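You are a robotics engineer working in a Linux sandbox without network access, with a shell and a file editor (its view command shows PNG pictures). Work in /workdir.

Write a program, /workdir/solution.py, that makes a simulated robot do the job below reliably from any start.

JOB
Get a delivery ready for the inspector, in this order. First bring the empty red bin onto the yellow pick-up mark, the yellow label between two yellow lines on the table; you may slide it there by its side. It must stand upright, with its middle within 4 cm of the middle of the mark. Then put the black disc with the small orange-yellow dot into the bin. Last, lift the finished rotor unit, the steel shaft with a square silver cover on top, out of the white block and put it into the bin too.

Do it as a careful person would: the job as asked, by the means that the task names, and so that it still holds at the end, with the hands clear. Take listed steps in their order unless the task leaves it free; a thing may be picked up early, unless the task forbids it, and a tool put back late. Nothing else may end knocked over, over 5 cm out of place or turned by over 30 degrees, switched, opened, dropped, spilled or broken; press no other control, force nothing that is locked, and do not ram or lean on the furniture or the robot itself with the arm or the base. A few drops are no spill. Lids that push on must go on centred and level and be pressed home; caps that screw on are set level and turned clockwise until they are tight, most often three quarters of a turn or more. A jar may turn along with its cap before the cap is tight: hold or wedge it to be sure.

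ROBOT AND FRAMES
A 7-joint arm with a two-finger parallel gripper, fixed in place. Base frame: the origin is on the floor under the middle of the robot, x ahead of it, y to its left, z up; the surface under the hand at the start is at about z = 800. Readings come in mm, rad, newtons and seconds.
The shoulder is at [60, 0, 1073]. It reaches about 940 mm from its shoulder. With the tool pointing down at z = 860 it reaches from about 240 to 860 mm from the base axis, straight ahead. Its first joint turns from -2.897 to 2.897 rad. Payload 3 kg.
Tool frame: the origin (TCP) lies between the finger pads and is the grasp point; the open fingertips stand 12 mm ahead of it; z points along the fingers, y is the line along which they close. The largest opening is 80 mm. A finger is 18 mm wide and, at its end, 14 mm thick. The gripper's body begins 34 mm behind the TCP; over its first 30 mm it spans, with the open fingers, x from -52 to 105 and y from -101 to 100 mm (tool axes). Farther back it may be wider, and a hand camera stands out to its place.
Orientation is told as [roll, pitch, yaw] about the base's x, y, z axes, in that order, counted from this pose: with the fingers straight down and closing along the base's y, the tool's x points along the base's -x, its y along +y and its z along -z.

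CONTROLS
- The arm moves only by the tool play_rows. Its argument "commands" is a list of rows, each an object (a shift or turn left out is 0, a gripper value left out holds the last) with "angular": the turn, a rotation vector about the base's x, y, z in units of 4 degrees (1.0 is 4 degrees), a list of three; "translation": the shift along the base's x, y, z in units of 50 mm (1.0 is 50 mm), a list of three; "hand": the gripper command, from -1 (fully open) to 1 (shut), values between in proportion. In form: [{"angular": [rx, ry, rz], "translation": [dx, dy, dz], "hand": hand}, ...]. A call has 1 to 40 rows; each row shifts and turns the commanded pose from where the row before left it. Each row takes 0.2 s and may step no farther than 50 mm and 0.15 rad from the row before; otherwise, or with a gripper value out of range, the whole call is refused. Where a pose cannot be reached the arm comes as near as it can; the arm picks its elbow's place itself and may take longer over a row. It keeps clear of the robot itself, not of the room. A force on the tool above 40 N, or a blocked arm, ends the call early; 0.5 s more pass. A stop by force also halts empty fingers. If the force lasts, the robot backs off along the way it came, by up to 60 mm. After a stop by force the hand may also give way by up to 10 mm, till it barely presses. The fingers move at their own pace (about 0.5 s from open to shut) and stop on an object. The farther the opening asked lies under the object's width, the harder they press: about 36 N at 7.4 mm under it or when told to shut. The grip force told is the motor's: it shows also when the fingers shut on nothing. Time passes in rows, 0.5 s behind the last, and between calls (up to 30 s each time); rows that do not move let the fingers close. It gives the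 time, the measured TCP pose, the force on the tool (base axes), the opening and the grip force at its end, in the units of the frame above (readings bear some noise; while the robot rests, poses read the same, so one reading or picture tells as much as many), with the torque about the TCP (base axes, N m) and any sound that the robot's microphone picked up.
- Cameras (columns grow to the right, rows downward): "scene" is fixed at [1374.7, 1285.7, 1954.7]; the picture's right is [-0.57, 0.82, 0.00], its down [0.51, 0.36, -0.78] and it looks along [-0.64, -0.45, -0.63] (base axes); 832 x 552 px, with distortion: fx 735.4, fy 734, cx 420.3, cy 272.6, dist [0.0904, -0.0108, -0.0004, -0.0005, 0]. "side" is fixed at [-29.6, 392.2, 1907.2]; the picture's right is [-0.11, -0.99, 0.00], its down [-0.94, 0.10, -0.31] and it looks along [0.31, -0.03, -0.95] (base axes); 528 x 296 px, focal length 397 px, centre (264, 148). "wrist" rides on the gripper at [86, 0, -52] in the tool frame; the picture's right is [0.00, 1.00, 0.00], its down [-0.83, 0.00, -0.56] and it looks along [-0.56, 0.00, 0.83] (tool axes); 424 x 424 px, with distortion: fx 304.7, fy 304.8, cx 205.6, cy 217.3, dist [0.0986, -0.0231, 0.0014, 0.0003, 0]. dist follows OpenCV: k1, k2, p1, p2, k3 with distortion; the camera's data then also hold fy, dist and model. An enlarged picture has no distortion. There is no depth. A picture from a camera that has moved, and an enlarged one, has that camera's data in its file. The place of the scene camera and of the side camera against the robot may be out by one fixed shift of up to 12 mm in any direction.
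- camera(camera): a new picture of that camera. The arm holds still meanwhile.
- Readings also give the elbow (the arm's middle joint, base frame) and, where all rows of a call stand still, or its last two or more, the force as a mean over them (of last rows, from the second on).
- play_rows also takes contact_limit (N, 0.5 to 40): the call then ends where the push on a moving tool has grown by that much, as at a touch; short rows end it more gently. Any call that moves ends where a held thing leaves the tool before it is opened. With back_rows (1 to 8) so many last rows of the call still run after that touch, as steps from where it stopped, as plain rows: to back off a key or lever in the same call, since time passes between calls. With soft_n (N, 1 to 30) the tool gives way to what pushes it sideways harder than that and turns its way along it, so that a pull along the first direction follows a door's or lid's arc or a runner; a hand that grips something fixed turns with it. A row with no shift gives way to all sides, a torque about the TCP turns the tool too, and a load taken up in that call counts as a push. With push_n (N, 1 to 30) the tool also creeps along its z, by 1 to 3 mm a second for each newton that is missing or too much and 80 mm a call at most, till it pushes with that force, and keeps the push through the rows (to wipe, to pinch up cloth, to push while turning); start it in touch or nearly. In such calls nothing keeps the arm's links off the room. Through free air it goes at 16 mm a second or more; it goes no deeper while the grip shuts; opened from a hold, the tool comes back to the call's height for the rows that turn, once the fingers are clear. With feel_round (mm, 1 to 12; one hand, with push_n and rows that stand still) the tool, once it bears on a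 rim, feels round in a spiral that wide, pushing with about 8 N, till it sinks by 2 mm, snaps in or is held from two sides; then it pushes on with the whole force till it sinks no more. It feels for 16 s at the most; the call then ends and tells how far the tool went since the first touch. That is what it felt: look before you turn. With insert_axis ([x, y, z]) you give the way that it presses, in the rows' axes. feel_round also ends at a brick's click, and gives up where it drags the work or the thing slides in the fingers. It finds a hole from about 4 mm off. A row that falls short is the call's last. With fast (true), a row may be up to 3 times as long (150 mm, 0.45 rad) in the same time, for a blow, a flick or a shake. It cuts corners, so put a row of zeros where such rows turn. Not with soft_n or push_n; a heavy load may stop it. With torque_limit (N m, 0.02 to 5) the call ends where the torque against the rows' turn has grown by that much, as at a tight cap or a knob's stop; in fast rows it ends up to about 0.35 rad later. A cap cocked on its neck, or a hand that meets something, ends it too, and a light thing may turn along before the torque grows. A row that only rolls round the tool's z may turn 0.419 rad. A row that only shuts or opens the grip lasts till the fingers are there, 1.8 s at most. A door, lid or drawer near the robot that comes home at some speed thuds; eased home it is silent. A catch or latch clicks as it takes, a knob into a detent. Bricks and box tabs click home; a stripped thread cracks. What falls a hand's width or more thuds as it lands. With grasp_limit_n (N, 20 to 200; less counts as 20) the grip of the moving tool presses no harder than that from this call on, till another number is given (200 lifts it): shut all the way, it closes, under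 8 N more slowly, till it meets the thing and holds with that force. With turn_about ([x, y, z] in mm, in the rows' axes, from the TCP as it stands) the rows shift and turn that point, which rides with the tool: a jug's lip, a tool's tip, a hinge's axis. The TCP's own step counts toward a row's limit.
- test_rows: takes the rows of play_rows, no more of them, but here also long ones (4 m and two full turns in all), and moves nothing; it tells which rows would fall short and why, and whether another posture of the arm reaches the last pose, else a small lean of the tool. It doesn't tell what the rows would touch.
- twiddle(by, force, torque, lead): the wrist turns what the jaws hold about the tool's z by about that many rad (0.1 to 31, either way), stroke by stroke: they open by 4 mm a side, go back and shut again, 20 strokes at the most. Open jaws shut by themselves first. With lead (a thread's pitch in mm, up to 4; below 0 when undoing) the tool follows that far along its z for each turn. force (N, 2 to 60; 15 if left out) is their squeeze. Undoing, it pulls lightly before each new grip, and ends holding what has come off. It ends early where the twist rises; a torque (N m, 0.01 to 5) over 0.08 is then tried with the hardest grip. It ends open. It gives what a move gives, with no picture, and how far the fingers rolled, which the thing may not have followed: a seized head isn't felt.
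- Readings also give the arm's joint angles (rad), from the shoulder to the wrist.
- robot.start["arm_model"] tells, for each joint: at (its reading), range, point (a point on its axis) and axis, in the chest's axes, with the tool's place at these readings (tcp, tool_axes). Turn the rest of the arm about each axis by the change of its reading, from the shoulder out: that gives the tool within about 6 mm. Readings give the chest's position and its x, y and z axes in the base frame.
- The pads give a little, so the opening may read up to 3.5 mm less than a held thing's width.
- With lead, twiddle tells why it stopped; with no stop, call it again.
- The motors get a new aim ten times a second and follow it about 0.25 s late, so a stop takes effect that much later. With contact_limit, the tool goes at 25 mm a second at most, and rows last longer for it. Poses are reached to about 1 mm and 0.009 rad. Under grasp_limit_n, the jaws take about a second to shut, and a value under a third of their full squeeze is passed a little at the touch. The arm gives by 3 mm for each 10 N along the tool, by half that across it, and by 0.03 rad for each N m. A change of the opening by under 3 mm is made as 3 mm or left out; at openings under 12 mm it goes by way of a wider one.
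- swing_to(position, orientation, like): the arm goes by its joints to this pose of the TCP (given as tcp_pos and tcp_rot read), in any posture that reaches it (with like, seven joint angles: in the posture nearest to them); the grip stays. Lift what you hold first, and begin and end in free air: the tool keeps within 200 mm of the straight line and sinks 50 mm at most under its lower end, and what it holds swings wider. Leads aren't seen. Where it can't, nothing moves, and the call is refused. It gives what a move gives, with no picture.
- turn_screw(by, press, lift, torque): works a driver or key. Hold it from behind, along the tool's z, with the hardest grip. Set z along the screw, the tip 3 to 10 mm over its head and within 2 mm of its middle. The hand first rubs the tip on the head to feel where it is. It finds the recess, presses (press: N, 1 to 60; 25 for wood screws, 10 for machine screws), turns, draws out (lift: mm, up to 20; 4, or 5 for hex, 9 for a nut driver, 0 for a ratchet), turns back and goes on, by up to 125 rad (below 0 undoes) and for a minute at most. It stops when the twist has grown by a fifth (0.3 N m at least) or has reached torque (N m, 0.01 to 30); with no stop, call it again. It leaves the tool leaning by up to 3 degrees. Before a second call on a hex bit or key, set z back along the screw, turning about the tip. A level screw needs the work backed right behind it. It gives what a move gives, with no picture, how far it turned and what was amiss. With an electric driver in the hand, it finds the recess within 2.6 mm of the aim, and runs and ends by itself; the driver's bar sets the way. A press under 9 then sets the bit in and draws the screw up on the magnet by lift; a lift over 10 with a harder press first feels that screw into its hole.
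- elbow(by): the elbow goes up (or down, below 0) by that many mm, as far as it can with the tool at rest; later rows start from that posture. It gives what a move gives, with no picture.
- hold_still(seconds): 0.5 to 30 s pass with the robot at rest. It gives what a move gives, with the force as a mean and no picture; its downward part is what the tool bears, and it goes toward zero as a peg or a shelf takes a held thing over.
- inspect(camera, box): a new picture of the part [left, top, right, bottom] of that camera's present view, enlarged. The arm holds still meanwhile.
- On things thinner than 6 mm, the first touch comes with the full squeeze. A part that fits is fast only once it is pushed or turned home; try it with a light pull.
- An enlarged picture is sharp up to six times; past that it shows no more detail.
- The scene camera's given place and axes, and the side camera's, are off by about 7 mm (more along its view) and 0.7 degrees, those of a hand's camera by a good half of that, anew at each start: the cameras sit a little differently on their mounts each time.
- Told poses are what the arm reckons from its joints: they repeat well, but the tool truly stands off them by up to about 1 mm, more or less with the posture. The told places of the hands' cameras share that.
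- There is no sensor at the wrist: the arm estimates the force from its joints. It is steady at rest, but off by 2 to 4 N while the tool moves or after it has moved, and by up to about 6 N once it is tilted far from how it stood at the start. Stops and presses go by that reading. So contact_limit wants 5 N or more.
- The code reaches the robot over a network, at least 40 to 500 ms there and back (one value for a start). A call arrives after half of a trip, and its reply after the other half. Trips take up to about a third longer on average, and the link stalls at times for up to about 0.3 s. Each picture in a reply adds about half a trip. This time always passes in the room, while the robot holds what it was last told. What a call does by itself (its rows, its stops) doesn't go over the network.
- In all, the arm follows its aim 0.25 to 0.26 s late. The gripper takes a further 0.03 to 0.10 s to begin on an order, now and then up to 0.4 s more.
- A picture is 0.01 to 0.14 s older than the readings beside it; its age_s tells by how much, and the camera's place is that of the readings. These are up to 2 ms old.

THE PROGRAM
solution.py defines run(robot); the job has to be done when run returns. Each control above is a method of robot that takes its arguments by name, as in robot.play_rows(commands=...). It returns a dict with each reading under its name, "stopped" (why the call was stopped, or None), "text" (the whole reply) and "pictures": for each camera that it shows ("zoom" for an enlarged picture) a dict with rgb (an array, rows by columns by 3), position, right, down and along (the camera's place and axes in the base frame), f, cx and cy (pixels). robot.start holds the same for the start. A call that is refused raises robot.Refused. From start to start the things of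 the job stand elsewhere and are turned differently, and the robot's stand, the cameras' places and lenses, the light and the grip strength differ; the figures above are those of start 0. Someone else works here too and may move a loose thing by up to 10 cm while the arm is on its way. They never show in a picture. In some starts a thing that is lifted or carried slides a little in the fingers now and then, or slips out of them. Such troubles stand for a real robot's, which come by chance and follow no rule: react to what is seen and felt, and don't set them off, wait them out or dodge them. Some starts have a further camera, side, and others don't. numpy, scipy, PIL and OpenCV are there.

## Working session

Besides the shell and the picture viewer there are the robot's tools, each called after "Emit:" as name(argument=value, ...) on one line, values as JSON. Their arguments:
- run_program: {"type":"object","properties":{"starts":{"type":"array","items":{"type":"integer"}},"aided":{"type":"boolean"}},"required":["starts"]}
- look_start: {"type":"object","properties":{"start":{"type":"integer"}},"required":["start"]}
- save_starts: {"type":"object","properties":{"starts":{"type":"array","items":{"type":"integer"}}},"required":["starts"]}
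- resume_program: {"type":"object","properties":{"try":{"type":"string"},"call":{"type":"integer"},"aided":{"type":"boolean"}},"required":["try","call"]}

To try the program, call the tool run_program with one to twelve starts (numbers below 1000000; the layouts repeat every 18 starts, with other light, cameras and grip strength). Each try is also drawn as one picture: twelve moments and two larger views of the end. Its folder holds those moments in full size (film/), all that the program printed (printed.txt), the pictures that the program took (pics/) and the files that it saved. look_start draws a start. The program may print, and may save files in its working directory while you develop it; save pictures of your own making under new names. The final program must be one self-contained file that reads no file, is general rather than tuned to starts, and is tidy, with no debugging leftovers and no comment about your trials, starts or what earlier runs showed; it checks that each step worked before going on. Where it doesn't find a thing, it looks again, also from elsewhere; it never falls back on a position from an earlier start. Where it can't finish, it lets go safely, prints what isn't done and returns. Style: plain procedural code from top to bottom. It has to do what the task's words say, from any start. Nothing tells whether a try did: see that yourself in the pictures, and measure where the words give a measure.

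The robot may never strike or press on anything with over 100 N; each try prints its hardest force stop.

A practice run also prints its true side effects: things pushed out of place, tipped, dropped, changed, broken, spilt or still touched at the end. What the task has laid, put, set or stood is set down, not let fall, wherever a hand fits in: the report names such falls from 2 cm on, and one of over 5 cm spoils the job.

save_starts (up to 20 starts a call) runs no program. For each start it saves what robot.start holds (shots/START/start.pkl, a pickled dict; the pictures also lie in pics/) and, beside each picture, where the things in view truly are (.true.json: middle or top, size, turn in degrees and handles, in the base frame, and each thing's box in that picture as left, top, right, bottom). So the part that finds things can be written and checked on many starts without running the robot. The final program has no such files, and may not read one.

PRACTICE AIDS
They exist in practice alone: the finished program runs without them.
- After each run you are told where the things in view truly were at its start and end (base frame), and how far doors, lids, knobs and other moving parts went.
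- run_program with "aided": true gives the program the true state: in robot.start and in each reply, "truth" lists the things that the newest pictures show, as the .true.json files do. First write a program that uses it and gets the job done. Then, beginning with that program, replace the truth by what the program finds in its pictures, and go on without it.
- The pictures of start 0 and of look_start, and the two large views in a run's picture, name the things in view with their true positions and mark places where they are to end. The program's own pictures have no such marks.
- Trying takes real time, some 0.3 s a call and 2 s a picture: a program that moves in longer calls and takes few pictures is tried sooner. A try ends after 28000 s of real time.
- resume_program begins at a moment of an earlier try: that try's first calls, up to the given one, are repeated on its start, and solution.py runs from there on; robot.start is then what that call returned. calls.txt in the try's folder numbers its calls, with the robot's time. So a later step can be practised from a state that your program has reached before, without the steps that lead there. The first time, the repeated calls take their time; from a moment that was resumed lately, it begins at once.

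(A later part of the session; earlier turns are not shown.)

Emit:
run_program(starts=[66,67,70,74,77,83], aided=true)

```text
start 66: the program ran to its end; ended at 195 s after 86 calls; force stops 0; side effects: none; picture: runs/033_start66/film.png
truly, at the start (base frame, mm): red bin middle [467.0, 560.0, 850.0], turned 51.0 degrees; yellow pick-up mark top [581.0, 567.0, 800.0], turned -45.0 degrees; test disc middle [-13.0, 518.0, 806.0], turned -49.0 degrees; pressed rotor unit middle [128.0, 617.0, 886.0], turned -45.0 degrees; back cover of the pressed unit middle [128.0, 617.0, 949.0], turned to 0.0 degrees (shut 0.0, open 360.0); white unit stand middle [128.0, 617.0, 834.0], turned -45.0 degrees; red emergency stop middle [191.0, 750.0, 858.0], slid to 0.0 (shut 0.0, open 8.0); press power switch middle [124.0, 761.0, 844.0], turned to 90.0 degrees (shut 0.0, open 90.0)
truly, at the end (base frame, mm): red bin middle [581.0, 567.0, 850.0], turned 136.0 degrees; yellow pick-up mark top [581.0, 567.0, 800.0], turned -45.0 degrees; test disc middle [563.0, 588.0, 810.0], turned 169.0 degrees; pressed rotor unit middle [128.0, 617.0, 886.0], turned -45.0 degrees; arbor press ram middle [679.0, 326.0, 1123.0], slid to 0.0 (shut 0.0, open 39.0); arbor press lever middle [715.0, 298.0, 1228.0], turned to -0.0 degrees (shut 0.0, open 90.0)
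truly, parts that move: back cover of the pressed unit turns from 0 (shut) to 360 (open) degrees: 0 at the start, 0 to 0 on the way, 0 at the end; red emergency stop slides from 0 (shut) to 8 (open) mm: 0 at the start, 0 to 0 on the way, 0 at the end; press power switch turns from 0 (shut) to 90 (open) degrees: 90 at the start, 90 to 90 on the way, 90 at the end; arbor press ram slides from 0 (shut) to 39 (open) mm: 0 at the start, 0 to 0 on the way, 0 at the end; arbor press lever turns from 0 (shut) to 90 (open) degrees: -0 at the start, -0 to -0 on the way, -0 at the end; counter reset button slides from 0 (shut) to 4 (open) mm: -0 at the start, -0 to -0 on the way, -0 at the end; press button slides from 0 (shut) to 4 (open) mm: -0 at the start, -0 to -0 on the way, -0 at the end; back button slides from 0 (shut) to 4 (open) mm: -0 at the start, -0 to -0 on the way, -0 at the end
Trouble: the fingers missed the disc.
red 2973 2982 1 0
Trouble: the disc slipped out of the fingers.
Trouble: the disc slipped out of the fingers.
red 2975 2986 0 0
Done: the bin is on the mark, with the disc and the unit in it.

start 67: the program ran to its end; ended at 141 s after 63 calls; force stops 0; side effects: none; picture: runs/033_start67/film.png
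truly, at the start (base frame, mm): red bin middle [794.0, 172.0, 850.0], turned 2.0 degrees; yellow pick-up mark top [812.0, 40.0, 800.0], turned -90.0 degrees; test disc middle [379.0, 540.0, 806.0], turned -109.0 degrees; pressed rotor unit middle [527.0, 442.0, 886.0], turned -90.0 degrees; back cover of the pressed unit middle [527.0, 442.0, 949.0], turned to 0.0 degrees (shut 0.0, open 360.0); bench scale middle [460.0, -73.0, 809.0], turned -90.0 degrees; bench scale tare button middle [374.0, -128.0, 819.0], slid to -0.0 (shut 0.0, open 2.0)
truly, at the end (base frame, mm): red bin middle [814.0, 37.0, 850.0], turned 90.0 degrees; yellow pick-up mark top [812.0, 40.0, 800.0], turned -90.0 degrees; test disc middle [817.0, 65.0, 810.0], turned 180.0 degrees; pressed rotor unit middle [527.0, 442.0, 886.0], turned -90.0 degrees; arbor press ram middle [710.0, -200.0, 1123.0], slid to 0.0 (shut 0.0, open 39.0); arbor press lever middle [716.0, -245.0, 1228.0], turned to -0.0 degrees (shut 0.0, open 90.0); bench scale middle [460.0, -73.0, 809.0], turned -90.0 degrees
truly, parts that move: back cover of the pressed unit turns from 0 (shut) to 360 (open) degrees: 0 at the start, 0 to 0 on the way, 0 at the end; bench scale tare button slides from 0 (shut) to 2 (open) mm: -0 at the start, -0 to -0 on the way, -0 at the end; arbor press ram slides from 0 (shut) to 39 (open) mm: 0 at the start, 0 to 0 on the way, 0 at the end; arbor press lever turns from 0 (shut) to 90 (open) degrees: -0 at the start, -0 to -0 on the way, -0 at the end; red emergency stop slides from 0 (shut) to 8 (open) mm: 0 at the start, 0 to 0 on the way, 0 at the end; press power switch turns from 0 (shut) to 90 (open) degrees: 90 at the start, 90 to 90 on the way, 90 at the end; counter reset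 button slides from 0 (shut) to 4 (open) mm: -0 at the start, -0 to -0 on the way, -0 at the end; press button slides from 0 (shut) to 4 (open) mm: -0 at the start, -0 to -0 on the way, -0 at the end
Trouble: the disc slipped out of the fingers.
red 2023 2034 0 0
Done: the bin is on the mark, with the disc and the unit in it.

start 70: the program ran to its end; ended at 92 s after 44 calls; force stops 0; side effects: none; picture: runs/033_start70/film.png
truly, at the start (base frame, mm): red bin middle [496.0, 614.0, 850.0], turned 125.0 degrees; yellow pick-up mark top [581.0, 638.0, 800.0], turned -45.0 degrees; test disc middle [166.0, 530.0, 806.0], turned -63.0 degrees; pressed rotor unit middle [138.0, 678.0, 886.0], turned -45.0 degrees; bench scale middle [455.0, 267.0, 809.0], turned -45.0 degrees; arbor press ram middle [679.0, 396.0, 1123.0], slid to 0.0 (shut 0.0, open 39.0); back cover of the pressed unit middle [138.0, 678.0, 949.0], turned to 0.0 degrees (shut 0.0, open 360.0); bench scale tare button middle [433.0, 167.0, 819.0], slid to -0.0 (shut 0.0, open 2.0); arbor press lever middle [715.0, 369.0, 1228.0], turned to -0.0 degrees (shut 0.0, open 90.0); white unit stand middle [138.0, 678.0, 834.0], turned -45.0 degrees
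truly, at the end (base frame, mm): red bin middle [565.0, 618.0, 850.0], turned 134.0 degrees; yellow pick-up mark top [581.0, 638.0, 800.0], turned -45.0 degrees; test disc middle [548.0, 645.0, 810.0], turned -168.0 degrees; pressed rotor unit middle [138.0, 678.0, 886.0], turned -45.0 degrees; arbor press ram middle [679.0, 396.0, 1123.0], slid to 0.0 (shut 0.0, open 39.0); arbor press lever middle [715.0, 369.0, 1228.0], turned to -0.0 degrees (shut 0.0, open 90.0); back cover of the pressed unit middle [138.0, 678.0, 949.0], turned to 0.0 degrees (shut 0.0, open 360.0); bench scale middle [455.0, 267.0, 809.0], turned -45.0 degrees
truly, parts that move: arbor press ram slides from 0 (shut) to 39 (open) mm: 0 at the start, 0 to 0 on the way, 0 at the end; back cover of the pressed unit turns from 0 (shut) to 360 (open) degrees: 0 at the start, 0 to 0 on the way, 0 at the end; bench scale tare button slides from 0 (shut) to 2 (open) mm: -0 at the start, -0 to -0 on the way, -0 at the end; arbor press lever turns from 0 (shut) to 90 (open) degrees: -0 at the start, -0 to -0 on the way, -0 at the end; red emergency stop slides from 0 (shut) to 8 (open) mm: 0 at the start, 0 to 0 on the way, 0 at the end; press power switch turns from 0 (shut) to 90 (open) degrees: 90 at the start, 90 to 90 on the way, 90 at the end; counter reset button slides from 0 (shut) to 4 (open) mm: -0 at the start, -0 to -0 on the way, -0 at the end; press button slides from 0 (shut) to 4 (open) mm: -0 at the start, -0 to -0 on the way, -0 at the end
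red 2080 2115 3 0
Done: the bin is on the mark, with the disc and the unit in it.

start 74: the program ran to its end; ended at 131 s after 58 calls; force stops 0; side effects: none; picture: runs/033_start74/film.png
truly, at the start (base frame, mm): red bin middle [306.0, 552.0, 850.0], turned -120.0 degrees; yellow pick-up mark top [617.0, 602.0, 800.0], turned -45.0 degrees; test disc middle [25.0, 611.0, 806.0], turned 136.0 degrees; pressed rotor unit middle [144.0, 672.0, 886.0], turned -45.0 degrees; arbor press ram middle [714.0, 361.0, 1123.0], slid to 0.0 (shut 0.0, open 39.0); bench scale middle [460.0, 261.0, 809.0], turned -45.0 degrees; bench scale tare button middle [438.0, 161.0, 819.0], slid to -0.0 (shut 0.0, open 2.0); back cover of the pressed unit middle [144.0, 672.0, 949.0], turned to 0.0 degrees (shut 0.0, open 360.0)
truly, at the end (base frame, mm): red bin middle [600.0, 585.0, 850.0], turned 134.0 degrees; yellow pick-up mark top [617.0, 602.0, 800.0], turned -45.0 degrees; test disc middle [580.0, 607.0, 810.0], turned 41.0 degrees; pressed rotor unit middle [144.0, 672.0, 886.0], turned -45.0 degrees; arbor press ram middle [714.0, 361.0, 1123.0], slid to 0.0 (shut 0.0, open 39.0); bench scale middle [460.0, 261.0, 809.0], turned -45.0 degrees
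truly, parts that move: arbor press ram slides from 0 (shut) to 39 (open) mm: 0 at the start, 0 to 0 on the way, 0 at the end; bench scale tare button slides from 0 (shut) to 2 (open) mm: -0 at the start, -0 to -0 on the way, -0 at the end; back cover of the pressed unit turns from 0 (shut) to 360 (open) degrees: 0 at the start, 0 to 0 on the way, 0 at the end; red emergency stop slides from 0 (shut) to 8 (open) mm: 0 at the start, 0 to 0 on the way, 0 at the end; press power switch turns from 0 (shut) to 90 (open) degrees: 90 at the start, 90 to 90 on the way, 90 at the end; counter reset button slides from 0 (shut) to 4 (open) mm: -0 at the start, -0 to -0 on the way, -0 at the end; index button slides from 0 (shut) to 4 (open) mm: -0 at the start, -0 to -0 on the way, -0 at the end
Trouble: the fingers missed the disc.
red 2427 671 0 0
Done: the bin is on the mark, with the disc and the unit in it.

start 77: the program ran to its end; ended at 126 s after 58 calls; force stops 0; side effects: none; picture: runs/033_start77/film.png
truly, at the start (base frame, mm): red bin middle [475.0, 412.0, 850.0], turned 11.0 degrees; yellow pick-up mark top [617.0, 602.0, 800.0], turned -45.0 degrees; test disc middle [187.0, 491.0, 806.0], turned 134.0 degrees; pressed rotor unit middle [268.0, 548.0, 886.0], turned -45.0 degrees; back cover of the pressed unit middle [268.0, 548.0, 949.0], turned to 0.0 degrees (shut 0.0, open 360.0); arbor press ram middle [714.0, 361.0, 1123.0], slid to 0.0 (shut 0.0, open 39.0); white unit stand middle [268.0, 548.0, 834.0], turned -45.0 degrees; arbor press lever middle [751.0, 333.0, 1228.0], turned to -0.0 degrees (shut 0.0, open 90.0)
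truly, at the end (base frame, mm): red bin middle [597.0, 586.0, 850.0], turned -45.0 degrees; yellow pick-up mark top [617.0, 602.0, 800.0], turned -45.0 degrees; test disc middle [576.0, 610.0, 810.0], turned 46.0 degrees; pressed rotor unit middle [268.0, 548.0, 886.0], turned -45.0 degrees; arbor press ram middle [714.0, 361.0, 1123.0], slid to 0.0 (shut 0.0, open 39.0); arbor press lever middle [751.0, 333.0, 1228.0], turned to -0.0 degrees (shut 0.0, open 90.0); back cover of the pressed unit middle [268.0, 548.0, 949.0], turned to 0.0 degrees (shut 0.0, open 360.0); white unit stand middle [268.0, 548.0, 834.0], turned -45.0 degrees
truly, parts that move: back cover of the pressed unit turns from 0 (shut) to 360 (open) degrees: 0 at the start, 0 to 0 on the way, 0 at the end; arbor press ram slides from 0 (shut) to 39 (open) mm: 0 at the start, 0 to 0 on the way, 0 at the end; arbor press lever turns from 0 (shut) to 90 (open) degrees: -0 at the start, -0 to -0 on the way, -0 at the end; red emergency stop slides from 0 (shut) to 8 (open) mm: 0 at the start, 0 to 0 on the way, 0 at the end; press power switch turns from 0 (shut) to 90 (open) degrees: 90 at the start, 90 to 90 on the way, 90 at the end; bench scale tare button slides from 0 (shut) to 2 (open) mm: -0 at the start, -0 to -0 on the way, -0 at the end; gauge measure button slides from 0 (shut) to 4 (open) mm: -0 at the start, -0 to -0 on the way, -0 at the end; balancer lid turns from 0 (shut) to 95 (open) degrees: -0 at the start, -0 to -0 on the way, -0 at the end
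Trouble: the fingers missed the bin's wall.
red 2869 2840 0 0
Done: the bin is on the mark, with the disc and the unit in it.

start 83: the program ran to its end; ended at 148 s after 57 calls; force stops 0; side effects: none; picture: runs/033_start83/film.png
truly, at the start (base frame, mm): red bin middle [310.0, 766.0, 850.0], turned -123.0 degrees; yellow pick-up mark top [546.0, 673.0, 800.0], turned -45.0 degrees; test disc middle [150.0, 459.0, 806.0], turned -71.0 degrees; pressed rotor unit middle [51.0, 765.0, 886.0], turned -45.0 degrees; back cover of the pressed unit middle [51.0, 765.0, 949.0], turned to 0.0 degrees (shut 0.0, open 360.0); white unit stand middle [51.0, 765.0, 834.0], turned -45.0 degrees; red emergency stop middle [155.0, 856.0, 858.0], slid to 0.0 (shut 0.0, open 8.0); press power switch middle [89.0, 867.0, 844.0], turned to 90.0 degrees (shut 0.0, open 90.0)
truly, at the end (base frame, mm): red bin middle [530.0, 652.0, 850.0], turned 135.0 degrees; yellow pick-up mark top [546.0, 673.0, 800.0], turned -45.0 degrees; test disc middle [518.0, 680.0, 810.0], turned -130.0 degrees; pressed rotor unit middle [51.0, 765.0, 886.0], turned -45.0 degrees; arbor press ram middle [643.0, 432.0, 1123.0], slid to 0.0 (shut 0.0, open 39.0); arbor press lever middle [680.0, 404.0, 1228.0], turned to -0.0 degrees (shut 0.0, open 90.0); bench scale middle [368.0, 354.0, 809.0], turned -45.0 degrees
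truly, parts that move: back cover of the pressed unit turns from 0 (shut) to 360 (open) degrees: 0 at the start, 0 to 0 on the way, 0 at the end; red emergency stop slides from 0 (shut) to 8 (open) mm: 0 at the start, 0 to 0 on the way, 0 at the end; press power switch turns from 0 (shut) to 90 (open) degrees: 90 at the start, 90 to 90 on the way, 90 at the end; arbor press ram slides from 0 (shut) to 39 (open) mm: 0 at the start, 0 to 0 on the way, 0 at the end; counter reset button slides from 0 (shut) to 4 (open) mm: -0 at the start, -0 to -0 on the way, -0 at the end; arbor press lever turns from 0 (shut) to 90 (open) degrees: -0 at the start, -0 to -0 on the way, -0 at the end; bench scale tare button slides from 0 (shut) to 2 (open) mm: -0 at the start, -0 to -0 on the way, -0 at the end; press button slides from 0 (shut) to 4 (open) mm: -0 at the start, -0 to -0 on the way, -0 at the end
red 2047 2056 1 0
Done: the bin is on the mark, with the disc and the unit in it.
```

```bash
cd /workdir && cat build.sh && wc -l src/* && cat src/a_base.py src/g_steps.py src/h_job.py
```

```text
#!/bin/sh
cd /workdir; cat src/*.py > sol.py
if [ "$1" = final ]; then cp sol.py solution.py; else cat sol.py dev.py > solution.py; fi
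   97 src/a_base.py
   82 src/b_pictures.py
   71 src/c_bin.py
  202 src/d_things.py
  217 src/e_motion.py
  148 src/f_look.py
  307 src/g_steps.py
   83 src/h_job.py
 1207 total
"""Put the red bin on the pick-up mark, then the dotted disc and the rotor unit into it.

Lengths are in mm, angles in rad, places in the robot's base frame.
"""
from collections import Counter
from functools import cache
from itertools import product

import cv2
import numpy as np
from scipy import ndimage
from scipy.optimize import least_squares
from scipy.spatial import cKDTree
from scipy.spatial.transform import Rotation

TABLE = 800.0
UP = np.array([0.0, 0.0, 1.0])
QUARTER = np.pi / 2

# The robot.
SHOULDER = np.array([60.0, 0.0, 1073.0])
TOOL_DOWN = np.diag([-1.0, 1.0, -1.0])
CAMERA_PLACE = np.array([86.0, 0.0, -52.0])
CAMERA_TILT = np.radians(34)
WRIST_LENGTH, WRIST_OFFSET, ARM_LENGTH = 207.0, 88.0, 712.0
YAW_RANGE = (-2.07, 3.65)
TRAVEL_HEIGHT, UNIT_TRAVEL_HEIGHT = 215.0, 245.0

# The things; heights count from the table.
BIN_HALF = np.array([117.5, 75.0])
BIN_HEIGHT, BIN_WALL, BIN_FLOOR, BIN_CORNER = 100.0, 4.0, 4.0, 7.0
MARK_PATCHES = [(0, 0, 50, 10), (-97, 0, 5, 70), (97, 0, 5, 70)]
DISC_RADIUS, DISC_HEIGHT, DOT_RADIUS, DOT_CIRCLE = 29.5, 10.0, 4.0, 20.0
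BLOCK_HALF, BLOCK_HEIGHT = 55.0, 68.0
COVER_HALF, COVER_FLAT, COVER_LOW, COVER_TOP = 38.0, 25.0, 140.0, 158.0
UNIT_CORE = 93.0

# The grips.
PINCH_OPENING, DISC_OPENING, UNIT_OPENING = 44.0, 72.0, 50.0
PINCH_HEIGHT, BIN_LIFT, DISC_LIFT, CROSSING_HEIGHT = 75.0, 30.0, 28.0, 126.0
HARMLESS_HEIGHT = {"disc": 62.0, "unit": 135.0}
UNIT_GRIP, UNIT_LENGTH, TIP_RADIUS = 33.0, 143.0, 7.5
CARRY_TILT, LANDING_TILT, LYING_TILT = np.radians([48, 57, 75])


class Trouble(Exception):
    """A step did not go as planned."""


class Slip(Trouble):
    """A held thing left the fingers."""


# ---------------------------------------------------------------- geometry

def heading(angle):
    return np.array([np.cos(angle), np.sin(angle), 0.0])


def wrap(angle, lowest=-np.pi, period=2 * np.pi):
    return (angle - lowest) % period + lowest


def turn(vector):
    return Rotation.from_rotvec(vector).as_matrix()


def bearing(point):
    return np.arctan2(point[1] - SHOULDER[1], point[0] - SHOULDER[0])


def radius(point):
    return np.hypot(point[0] - SHOULDER[0], point[1] - SHOULDER[1])


def apart(a, b):
    return np.hypot(a[0] - b[0], a[1] - b[1])


def to_base(spot, points):
    """A spot is (x, y, yaw) on the table; points are given in its axes."""
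    return np.asarray(points, float) @ turn(UP * spot[2]).T + [spot[0], spot[1], TABLE]


def to_spot(spot, points):
    return (np.asarray(points, float) - [spot[0], spot[1], TABLE]) @ turn(UP * spot[2])


def tool_pose(reply):
    return np.array(reply["tcp_pos"], float), Rotation.from_euler("xyz", reply["tcp_rot"]).as_matrix() @ TOOL_DOWN


def aim(yaw, toward=0.0, lean=0.0):
    """Tool axes for fingers that point down and lean toward a heading; the camera trails the yaw."""
    return turn(lean * heading(toward - QUARTER)) @ turn(UP * yaw) @ TOOL_DOWN


# ---------------------------------------------------------------- the bin

def bin_goal(job):
    """The middle of the mark, or a little short of it where the hand could not reach the bin's floor there."""
    mark = job["mark"]
    place = to_base(mark, [0, -np.clip(radius(mark) - 795, 0, 26), 0])
    return np.array([place[0], place[1], mark[2] + QUARTER])


def outward(spot):
    """The same spot of the bin, with its x axis leading away from the robot."""
    return np.array([spot[0], spot[1], wrap(spot[2], bearing(spot) - QUARTER, np.pi)])


def bin_is_placed(job):
    """On the mark and, while something is still to go in, square enough for the hand to fit."""
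    spot = outward(job["bin"])
    square = "unit" in job["done"] or abs(wrap(spot[2] - bin_goal(job)[2])) < 0.35
    return apart(spot, job["mark"]) < 33 and square and ("disc" in job["done"] or plan_disc_drop(job) is not None)


def route_spots(corners):
    """Spots of the bin, at most 20 mm and 0.1 rad apart, along straight legs."""
    legs = [np.linspace(a, b, 2 + int(max(apart(a, b) / 20, abs(a[2] - b[2]) / 0.1)))[1:]
            for a, b in zip(corners, corners[1:]) if np.abs(a - b).max() > 1e-6]
    return np.concatenate([corners[:1]] + legs)


def pinch_pose(spot, pinch, lift):
    """The tool pose that holds the bin at spot by pinch, (x, y, yaw) in its axes; it leans out where it has to."""
    place = to_base(spot, [pinch[0], pinch[1], PINCH_HEIGHT + lift])
    return place, lean_out(place, aim(spot[2] + pinch[2]), 0.2)


def plan_bin_move(job, lift):
    """The pinch on a wall and the route to the mark that keep best clear of things and within the arm's range."""
    start, goal, mark = np.array(job["bin"]), bin_goal(job), job["mark"]
    a, b = BIN_HALF - BIN_WALL / 2
    pinches = [(x, 0, yaw) for x in (-a, a) for yaw in (-QUARTER, QUARTER)]
    pinches += [(x, y, yaw) for x in (-60, 60) for y in (-b, b) for yaw in (0, np.pi)]
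    ring = [(x * BIN_HALF[0], y * BIN_HALF[1], lift) for x in np.linspace(-1, 1, 13) for y in np.linspace(-1, 1, 9)
            if max(abs(x), abs(y)) == 1]
    hand = hand_points(PINCH_OPENING)[::11]
    x, y, _ = to_spot(mark, at_height(start, 0))
    stops = [(start + goal) / 2, to_base(mark, [0, y, 0]), to_base(mark, [0.6 * x, y, 0]),
             to_base(mark, [x, y / 2, 0]), to_base(mark, [-25, -25, 0])]
    best = np.inf, None, None, None
    for swing in wrap(goal[2] - start[2], 0, np.pi) - np.array([0, np.pi]):
        for stop in stops:
            for first, second in ((0, 1), (0, 0.3), (1, 1)):
                corners = np.array([start, [*stop[:2], start[2] + first * swing],
                                    [*goal[:2], start[2] + second * swing], [*goal[:2], start[2] + swing]])
                spots = route_spots(corners)
                room = clearance(job, np.array([to_base(spot, ring) for spot in spots]))
                cost = np.sum(np.maximum(35 - room, 0) ** 2) / 10 + len(spots) + 8 * first
                for pinch in pinches if cost < best[0] else ():
                    poses = [pinch_pose(spot, pinch, lift) for spot in spots[::-2][::-1]]
                    poses.insert(0, pinch_pose(start, pinch, 0))
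                    wrist = wrist_yaw(start[2] + pinch[2], poses[0][0]) + np.array([0, swing])
                    wrist[1] -= bearing(poses[-1][0]) - bearing(poses[0][0])
                    extra = 60 * (pinch[1] != 0) + 3 * np.abs(wrist - 0.8).sum()
                    extra += 4000 * (wrist.min() < YAW_RANGE[0] + 0.15 or wrist.max() > YAW_RANGE[1] - 0.15)
                    extra += sum(200 * np.hypot(*axes[:2, 2]) + 5 * max(overreach(place, axes), 0) for place, axes in poses)
                    if cost + extra < best[0]:
                        hand_room = clearance(job, np.array([place + hand @ axes.T for place, axes in poses]))
                        extra += np.sum(np.maximum(30 - hand_room, 0) ** 2) / 5
                        if cost + extra < best[0]:
                            best = cost + extra, pinch, spots, min(room.min(), hand_room.min())
    return best[1:]


def same_spot(a, b):
    return apart(a, b) < 10 and abs(wrap(a[2] - b[2], -QUARTER, np.pi)) < 0.08


def bring_bin(job):
    """Pinch a wall of the bin and take it to the mark: just clear of the table while empty, else sliding."""
    lift = 0 if job["done"] else BIN_LIFT
    pinch, spots, room = plan_bin_move(job, lift)
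    place, axes = pinch_pose(spots[0], pinch, 0)
    travel(job, at_height(place, TRAVEL_HEIGHT), axes, opening=PINCH_OPENING)
    seen = find_bin(look(job), job["bin"])
    if seen is None or not same_spot(seen, job["bin"]):
        raise Trouble("the bin is no longer where it was")
    move(job, at_height(place, BIN_HEIGHT + 25), axes)
    if not feel_to(job, place, 25, 8, axes):
        raise Trouble("the fingers met something above the bin's wall")
    if not grasp(job, "bin", 1.5, 8):
        release(job, PINCH_OPENING)
        raise Trouble("the fingers missed the bin's wall")
    move(job, *pinch_pose(spots[0], pinch, lift), speed=50)
    arrived = follow(job, [pinch_pose(spot, pinch, lift) for spot in spots[1:]], feel=15 if room < 15 and lift else None)
    feel_to(job, at_height(here(job)[0], PINCH_HEIGHT), 25, 8)
    release(job, PINCH_OPENING)
    job["bin"] = min(spots, key=lambda spot: apart(pinch_pose(spot, pinch, 0)[0], here(job)[0]))
    if not arrived:
        raise Trouble("the bin met something on its way")


# ---------------------------------------------------------------- the disc

def floor_pose(point, level, axes, opening):
    """The place of the TCP when the fingertips stand either side of point, just clear of a level."""
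    lowest = (hand_points(opening) @ axes[2]).min()
    return at_height(point - 10 * axes[:, 2], level + 1.5 - lowest)


def plan_disc_grasp(job):
    """The pose at the disc that leaves the open hand and the wrist the most room; None if there is none."""
    disc, best = job["disc"], (-np.inf, None)
    for yaw in outward(job["bin"])[2] + np.arange(24) * np.pi / 12:
        wrist = wrist_yaw(yaw, disc)
        if not YAW_RANGE[0] + 0.2 < wrist < YAW_RANGE[1] - 0.2:
            continue
        for lean, shift in product((0, -0.12, 0.12, -0.25, 0.25, -0.42, 0.42), (0, -6, 6)):
            merit = -22 * abs(lean) - abs(shift) / 2 - 1.5 * abs(wrist + 1.2)
            if merit + 16 > best[0]:
                axes = lean_out(disc + UP * 8, aim(yaw, yaw, lean), 0.05)
                place = floor_pose(disc + shift * axes[:, 1], 0, axes, 80)
                room = clearance(job, arm_points(place, axes, 80), bin_walls(job["bin"]))
                merit += min(room, 16) - 100 * abs(axes[2, 1])
                if room > 1 and overreach(place, axes) < 3 and merit > best[0]:
                    best = merit, (place, axes)
    return best[1]


def plan_disc_drop(job):
    """The pose on the bin's floor: the gripper lengthwise in the bin, its camera outside the left wall."""
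    spot, best = outward(job["bin"]), (-np.inf, None)
    for lean, x in product(np.arange(7) * 0.035, range(-6, 22, 3)):
        axes = aim(spot[2] - QUARTER, spot[2], lean)
        place = floor_pose(to_base(spot, [x, 30, 0]), BIN_FLOOR, axes, DISC_OPENING)
        room = clearance(job, arm_points(place, axes, DISC_OPENING), bin_walls(spot))
        merit = -abs(x - 70 * lean) - 60 * lean - max(overreach(place, axes) + 4, 0)
        if room > 1 and overreach(place, axes) < 2 and merit > best[0]:
            best = merit, (place, axes)
    return best[1]


def plan_low_route(job, start, end):
    """The poses from start toward end, round the block and just clear of the table, for as far as the hand has room."""
    x, y, height = to_spot(job["mark"], start[0])
    block_x, block_y, _ = to_spot(job["mark"], at_height(job["block"], 0))
    end, box, best = (at_height(end[0], height), end[1]), [(job["bin"], *BIN_HALF, BIN_HEIGHT)], (np.inf, None)
    for right, front, back_off, axes in product((130, 190, 250), (-40, 40, 110, 150), (False, True), (start[1], end[1])):
        aside = to_base(job["mark"], [x, min(y, block_y - front) if back_off else y, height]), start[1]
        corner = to_base(job["mark"], [block_x + right, block_y - front, height]), axes
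        poses = drawn_in([start] + line(start, aside, 100) + line(aside, corner, 150) + line(corner, end, 150))
        room = room_along(job, poses, box)
        poses = poses[:np.argmax(np.append(room < min(room[0] - 1, 20), True))]
        cost = 0.2 * len(poses) + len(way(poses[-1], end, 150)) + np.maximum(35 - room[1:len(poses)], 0).sum() / 60
        if cost < best[0]:
            best = cost, poses
    return best[1]


def plan_disc_route(job, pose, drop):
    """The poses along the table, over the wall and down into the bin; kept low, so that a slip does little harm."""
    beside = to_base(outward(job["bin"]), [-65, 150, 0])
    low = plan_low_route(job, (pose[0] + UP * DISC_LIFT, pose[1]), (beside, drop[1]))
    crossing = CROSSING_HEIGHT + DISC_RADIUS * np.hypot(*(drop[1] @ pose[1][2])[:2])
    for height in np.linspace(crossing, TRAVEL_HEIGHT, 7):
        top, end = (at_height(low[-1][0], height), low[-1][1]), (at_height(beside, height), drop[1])
        high = line(low[-1], top, 150) + line(top, end, 190)
        if room_along(job, line(top, end, 100)).min() > 15:
            break
    over, inside = ((at_height(drop[0], level), drop[1]) for level in (crossing, HARMLESS_HEIGHT["disc"] - 1))
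    return low, drawn_in(high + line(end, over, 190)), line(over, inside, 165)


def pick_disc(job, place, axes):
    """Down to the disc and grasp it; it may lie on something low."""
    travel(job, at_height(place, TRAVEL_HEIGHT), axes, opening=80)
    hemmed_in = clearance(job, arm_points(place, axes, 80), bin_walls(job["bin"])) < 15
    move(job, at_height(place, BIN_HEIGHT + 25 if hemmed_in else 70), axes)
    if not feel_to(job, place, 25, 7, axes) and here(job)[0][2] > place[2] + 24:
        raise Trouble("the hand met something above the disc")
    if not grasp(job, "disc", 54, 63):
        release(job, 80)
        raise Trouble("the fingers missed the disc")
    job["rest"] = here(job)


def put_disc(job):
    """One try with the disc. It counts as done once it is seen in the bin."""
    locate_disc(job)
    if in_bin(job, job["disc"]):
        job["done"].add("disc")
        return
    pose, drop = plan_disc_grasp(job), plan_disc_drop(job)
    if pose is None:
        raise Trouble("there is no room for the hand at the disc")
    (along, over, down), red = plan_disc_route(job, pose, drop), red_round_bin(job)
    pick_disc(job, *pose)
    follow(job, line(here(job), along[0], 60) + along[1:])
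    follow(job, over + down if bin_has_stayed(job, red) else over)
    if not set_down(job, drop[0], 16):
        raise Trouble("the disc does not go into the bin")
    release(job, DISC_OPENING)
    job["disc"] = here(job)[0]


# ---------------------------------------------------------------- the rotor unit

def unit_axes(toward, tilt, side):
    """Tool axes for the unit held by its cover's edge, tilted toward a heading, the camera on its left or right."""
    return aim(toward - side * QUARTER, toward, QUARTER - tilt)


def pivot_pose(foot, toward, tilt, side):
    """The tool pose in which the held unit's tip rests on the point foot."""
    axes = unit_axes(toward, tilt, side)
    return foot + UP * TIP_RADIUS * np.sin(tilt) - axes @ [0, -side * UNIT_LENGTH, UNIT_GRIP], axes


def pivot(foot, toward, first, last, side):
    """The poses that tilt the unit about its tip, as far as the arm reaches."""
    tilts = np.linspace(first, last, 2 + int(abs(last - first) / 0.03))
    poses = [pivot_pose(foot, toward, tilt, side) for tilt in tilts]
    return poses[:1] + [pose for pose in poses[1:] if overreach(*pose) < -2]


def pinch_cover(job, place, axes):
    """Slide the open fingers over the cover's edge and shut them."""
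    feel_to(job, place, 25, 8, axes)
    if np.linalg.norm(here(job)[0] - place) > 9 or not grasp(job, "unit", 14, 32):
        release(job, UNIT_OPENING)
        move(job, here(job)[0] - 45 * axes[:, 2], axes, speed=50)
        raise Trouble("the fingers missed the unit's cover")


def lift_unit_from_block(job):
    """Pinch the cover's edge with a level hand, draw the unit up and tilt it until it hangs under the fingers."""
    toward = wrap(job["block"][2], job["mark"][2] + 1.5 * QUARTER, QUARTER)
    forward, level, before = heading(toward), unit_axes(toward, 0, 1), job["cover"]
    travel(job, at_height(before, 290) - 50 * forward, unit_axes(toward, QUARTER, 1), opening=UNIT_OPENING)
    locate_standing_unit(job, [look(job)], bearing(before))
    if apart(before, job["cover"]) > 25 or apart(here(job)[0], before) > 70:
        raise Trouble("the unit is no longer where it was")
    place = at_height(job["cover"], COVER_LOW + 8) - UNIT_GRIP * forward
    move(job, place - 70 * forward + UP * 120)
    move(job, place - 60 * forward + UP * 60, level)
    move(job, place - 45 * forward, level, speed=120)
    pinch_cover(job, place, level)
    job["cover"], job["side"] = None, 1
    move(job, place + UP * 78, level, speed=50)
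    move(job, at_height(place - 30 * forward, UNIT_TRAVEL_HEIGHT), unit_axes(toward, CARRY_TILT, 1), speed=100)


def plan_unit_grasp(job, foot, toward, tilt):
    """The side for the camera on which the hand has room at the lying unit; None if there is none."""
    best = 0, None
    for side in (1, -1):
        place, axes = pivot_pose(foot, toward, tilt, side)
        wrist = wrist_yaw(toward - side * QUARTER, place)
        room = min(clearance(job, arm_points(place, axes, PINCH_OPENING), bin_walls(job["bin"])), 15)
        if YAW_RANGE[0] + 0.1 < wrist < YAW_RANGE[1] - 0.1 and overreach(place, axes) < 5 and room + 3 > best[0]:
            best = room + 3, side
    return best[1] if tilt < 2.1 else None


def lift_lying_unit(job, foot, toward, tilt):
    """Pinch the cover's edge from above, raise it about the tip, and lift the unit clear."""
    side = plan_unit_grasp(job, foot, toward, tilt)
    if side is None:
        raise Trouble("there is no room for the hand at the unit")
    place, axes = pivot_pose(foot, toward, tilt, side)
    near = place - 45 * axes[:, 2]
    travel(job, at_height(near, TRAVEL_HEIGHT + 20), axes, opening=PINCH_OPENING)
    move(job, near, axes, speed=100)
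    pinch_cover(job, place, axes)
    job["side"] = side
    follow(job, pivot(foot, toward, tilt, min(tilt, LANDING_TILT), side))
    place, axes = here(job)
    move(job, within_reach(at_height(place, UNIT_TRAVEL_HEIGHT + 20), axes), speed=80)


def lay_unit(job, foot, toward):
    """Land the tip, lower the cover about it, and let go."""
    place, axes = pivot_pose(foot, toward, LANDING_TILT, job["side"])
    move(job, within_reach(at_height(place, UNIT_TRAVEL_HEIGHT - 10), axes), axes, speed=120)
    if not set_down(job, place + UP * 2, 18):
        raise Trouble("the unit met something on its way down")
    foot = foot + UP * (here(job)[0][2] - place[2])
    follow(job, pivot(foot, toward, LANDING_TILT, LYING_TILT, job["side"]), feel=12)
    release(job, PINCH_OPENING)
    place, axes = here(job)
    job["unit"] = foot + UNIT_CORE * heading(toward)
    move(job, place - 45 * axes[:, 2], speed=50)


def put_unit(job):
    """One try with the unit. It counts as done once it is seen in the bin."""
    lying = None if job["cover"] is not None else locate_loose_unit(job)
    if lying is None:
        lift_unit_from_block(job)
    else:
        tip, toward, tilt = lying
        cover = tip + UNIT_LENGTH * unit_axis(toward, tilt)
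        if in_bin(job, tip) and in_bin(job, cover) and max(tip[2], cover[2]) < TABLE + BIN_HEIGHT:
            job["done"].add("unit")
            return
        lift_lying_unit(job, tip - UP * TIP_RADIUS * np.sin(tilt), toward, tilt)
    spot = outward(job["bin"])
    lay_unit(job, to_base(spot, [-89, -18 * np.sign(to_spot(spot, job["disc"])[1]), BIN_FLOOR]), spot[2])


# ---------------------------------------------------------------- the job

def free_foot(job):
    """A point of the table before the bin from which the unit can lie outward, clear of everything."""
    box = [(job["bin"], *BIN_HALF, BIN_HEIGHT)]
    places = sorted(product(range(-400, -40, 30), range(-430, -300, 30)), reverse=True)
    lines = to_base(job["mark"], [[(x, y + along, 0) for along in (0, 60, 120, 150)] for x, y in places])
    return lines[np.argmax(np.minimum(clearance(job, lines, box), 75)), 0]


def let_go(job):
    """Set what is held on the table and take the hand up."""
    if job["load"] == "bin":
        feel_to(job, at_height(here(job)[0], PINCH_HEIGHT), 25, 8)
        release(job, PINCH_OPENING)
    elif job["load"] == "disc":
        place, axes = job["rest"]
        travel(job, at_height(place, TRAVEL_HEIGHT), axes)
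        move(job, at_height(place, BIN_HEIGHT + 25), axes)
        set_down(job, place, 12)
        release(job, 80)
    elif job["load"] == "unit":
        rise(job, UNIT_TRAVEL_HEIGHT)
        lay_unit(job, free_foot(job), job["mark"][2] + QUARTER)
    rise(job)


def next_step(job):
    """Look how things stand and take the first step that is still open; True if there is none."""
    let_go(job)
    if job["fixtures"] is None:
        survey(job)
    else:
        locate_bin(job)
    if not bin_is_placed(job):
        job["placed"] = False
        bring_bin(job)
        return False
    job["placed"] = True
    if "disc" not in job["done"]:
        put_disc(job)
    elif "unit" not in job["done"]:
        put_unit(job)
    else:
        return True
    return False


def give_up(job):
    """Leave nothing in the hand: if it cannot be put where it came from, lower it where it is."""
    for _ in range(2):
        try:
            return let_go(job)
        except (Trouble, job["robot"].Refused):
            pass
    try:
        if job["load"]:
            feel_to(job, at_height(here(job)[0], 15), 25, 8)
            release(job, 80)
        rise(job)
    except (Trouble, job["robot"].Refused) as trouble:
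        print(f"The hand could not be taken clear: {trouble}.")


def run(robot):
    job = {"robot": robot, "now": robot.start, "load": None, "fixtures": None, "disc": None, "unit": None,
           "dotted": True, "placed": False, "fallen": set(), "done": set()}
    troubles = Counter()
    for _ in range(40):
        try:
            if next_step(job):
                break
        except (Trouble, robot.Refused) as trouble:
            print(f"Trouble: {trouble}.")
            troubles[str(trouble)] += 1
            if troubles[str(trouble)] >= (14 if isinstance(trouble, Slip) else 5):
                break
    give_up(job)
    steps = ((job["placed"], "the bin is not on the mark"), ("disc" in job["done"], "the disc is not in the bin"),
             ("unit" in job["done"], "the rotor unit is not in the bin"))
    faults = [fault for done, fault in steps if not done]
    faults += [f"the {name} fell into the bin instead of being set down" for name in sorted(job["fallen"] & job["done"])]
    print(f"Not done: {'; '.join(faults)}." if faults else "Done: the bin is on the mark, with the disc and the unit in it.")
```

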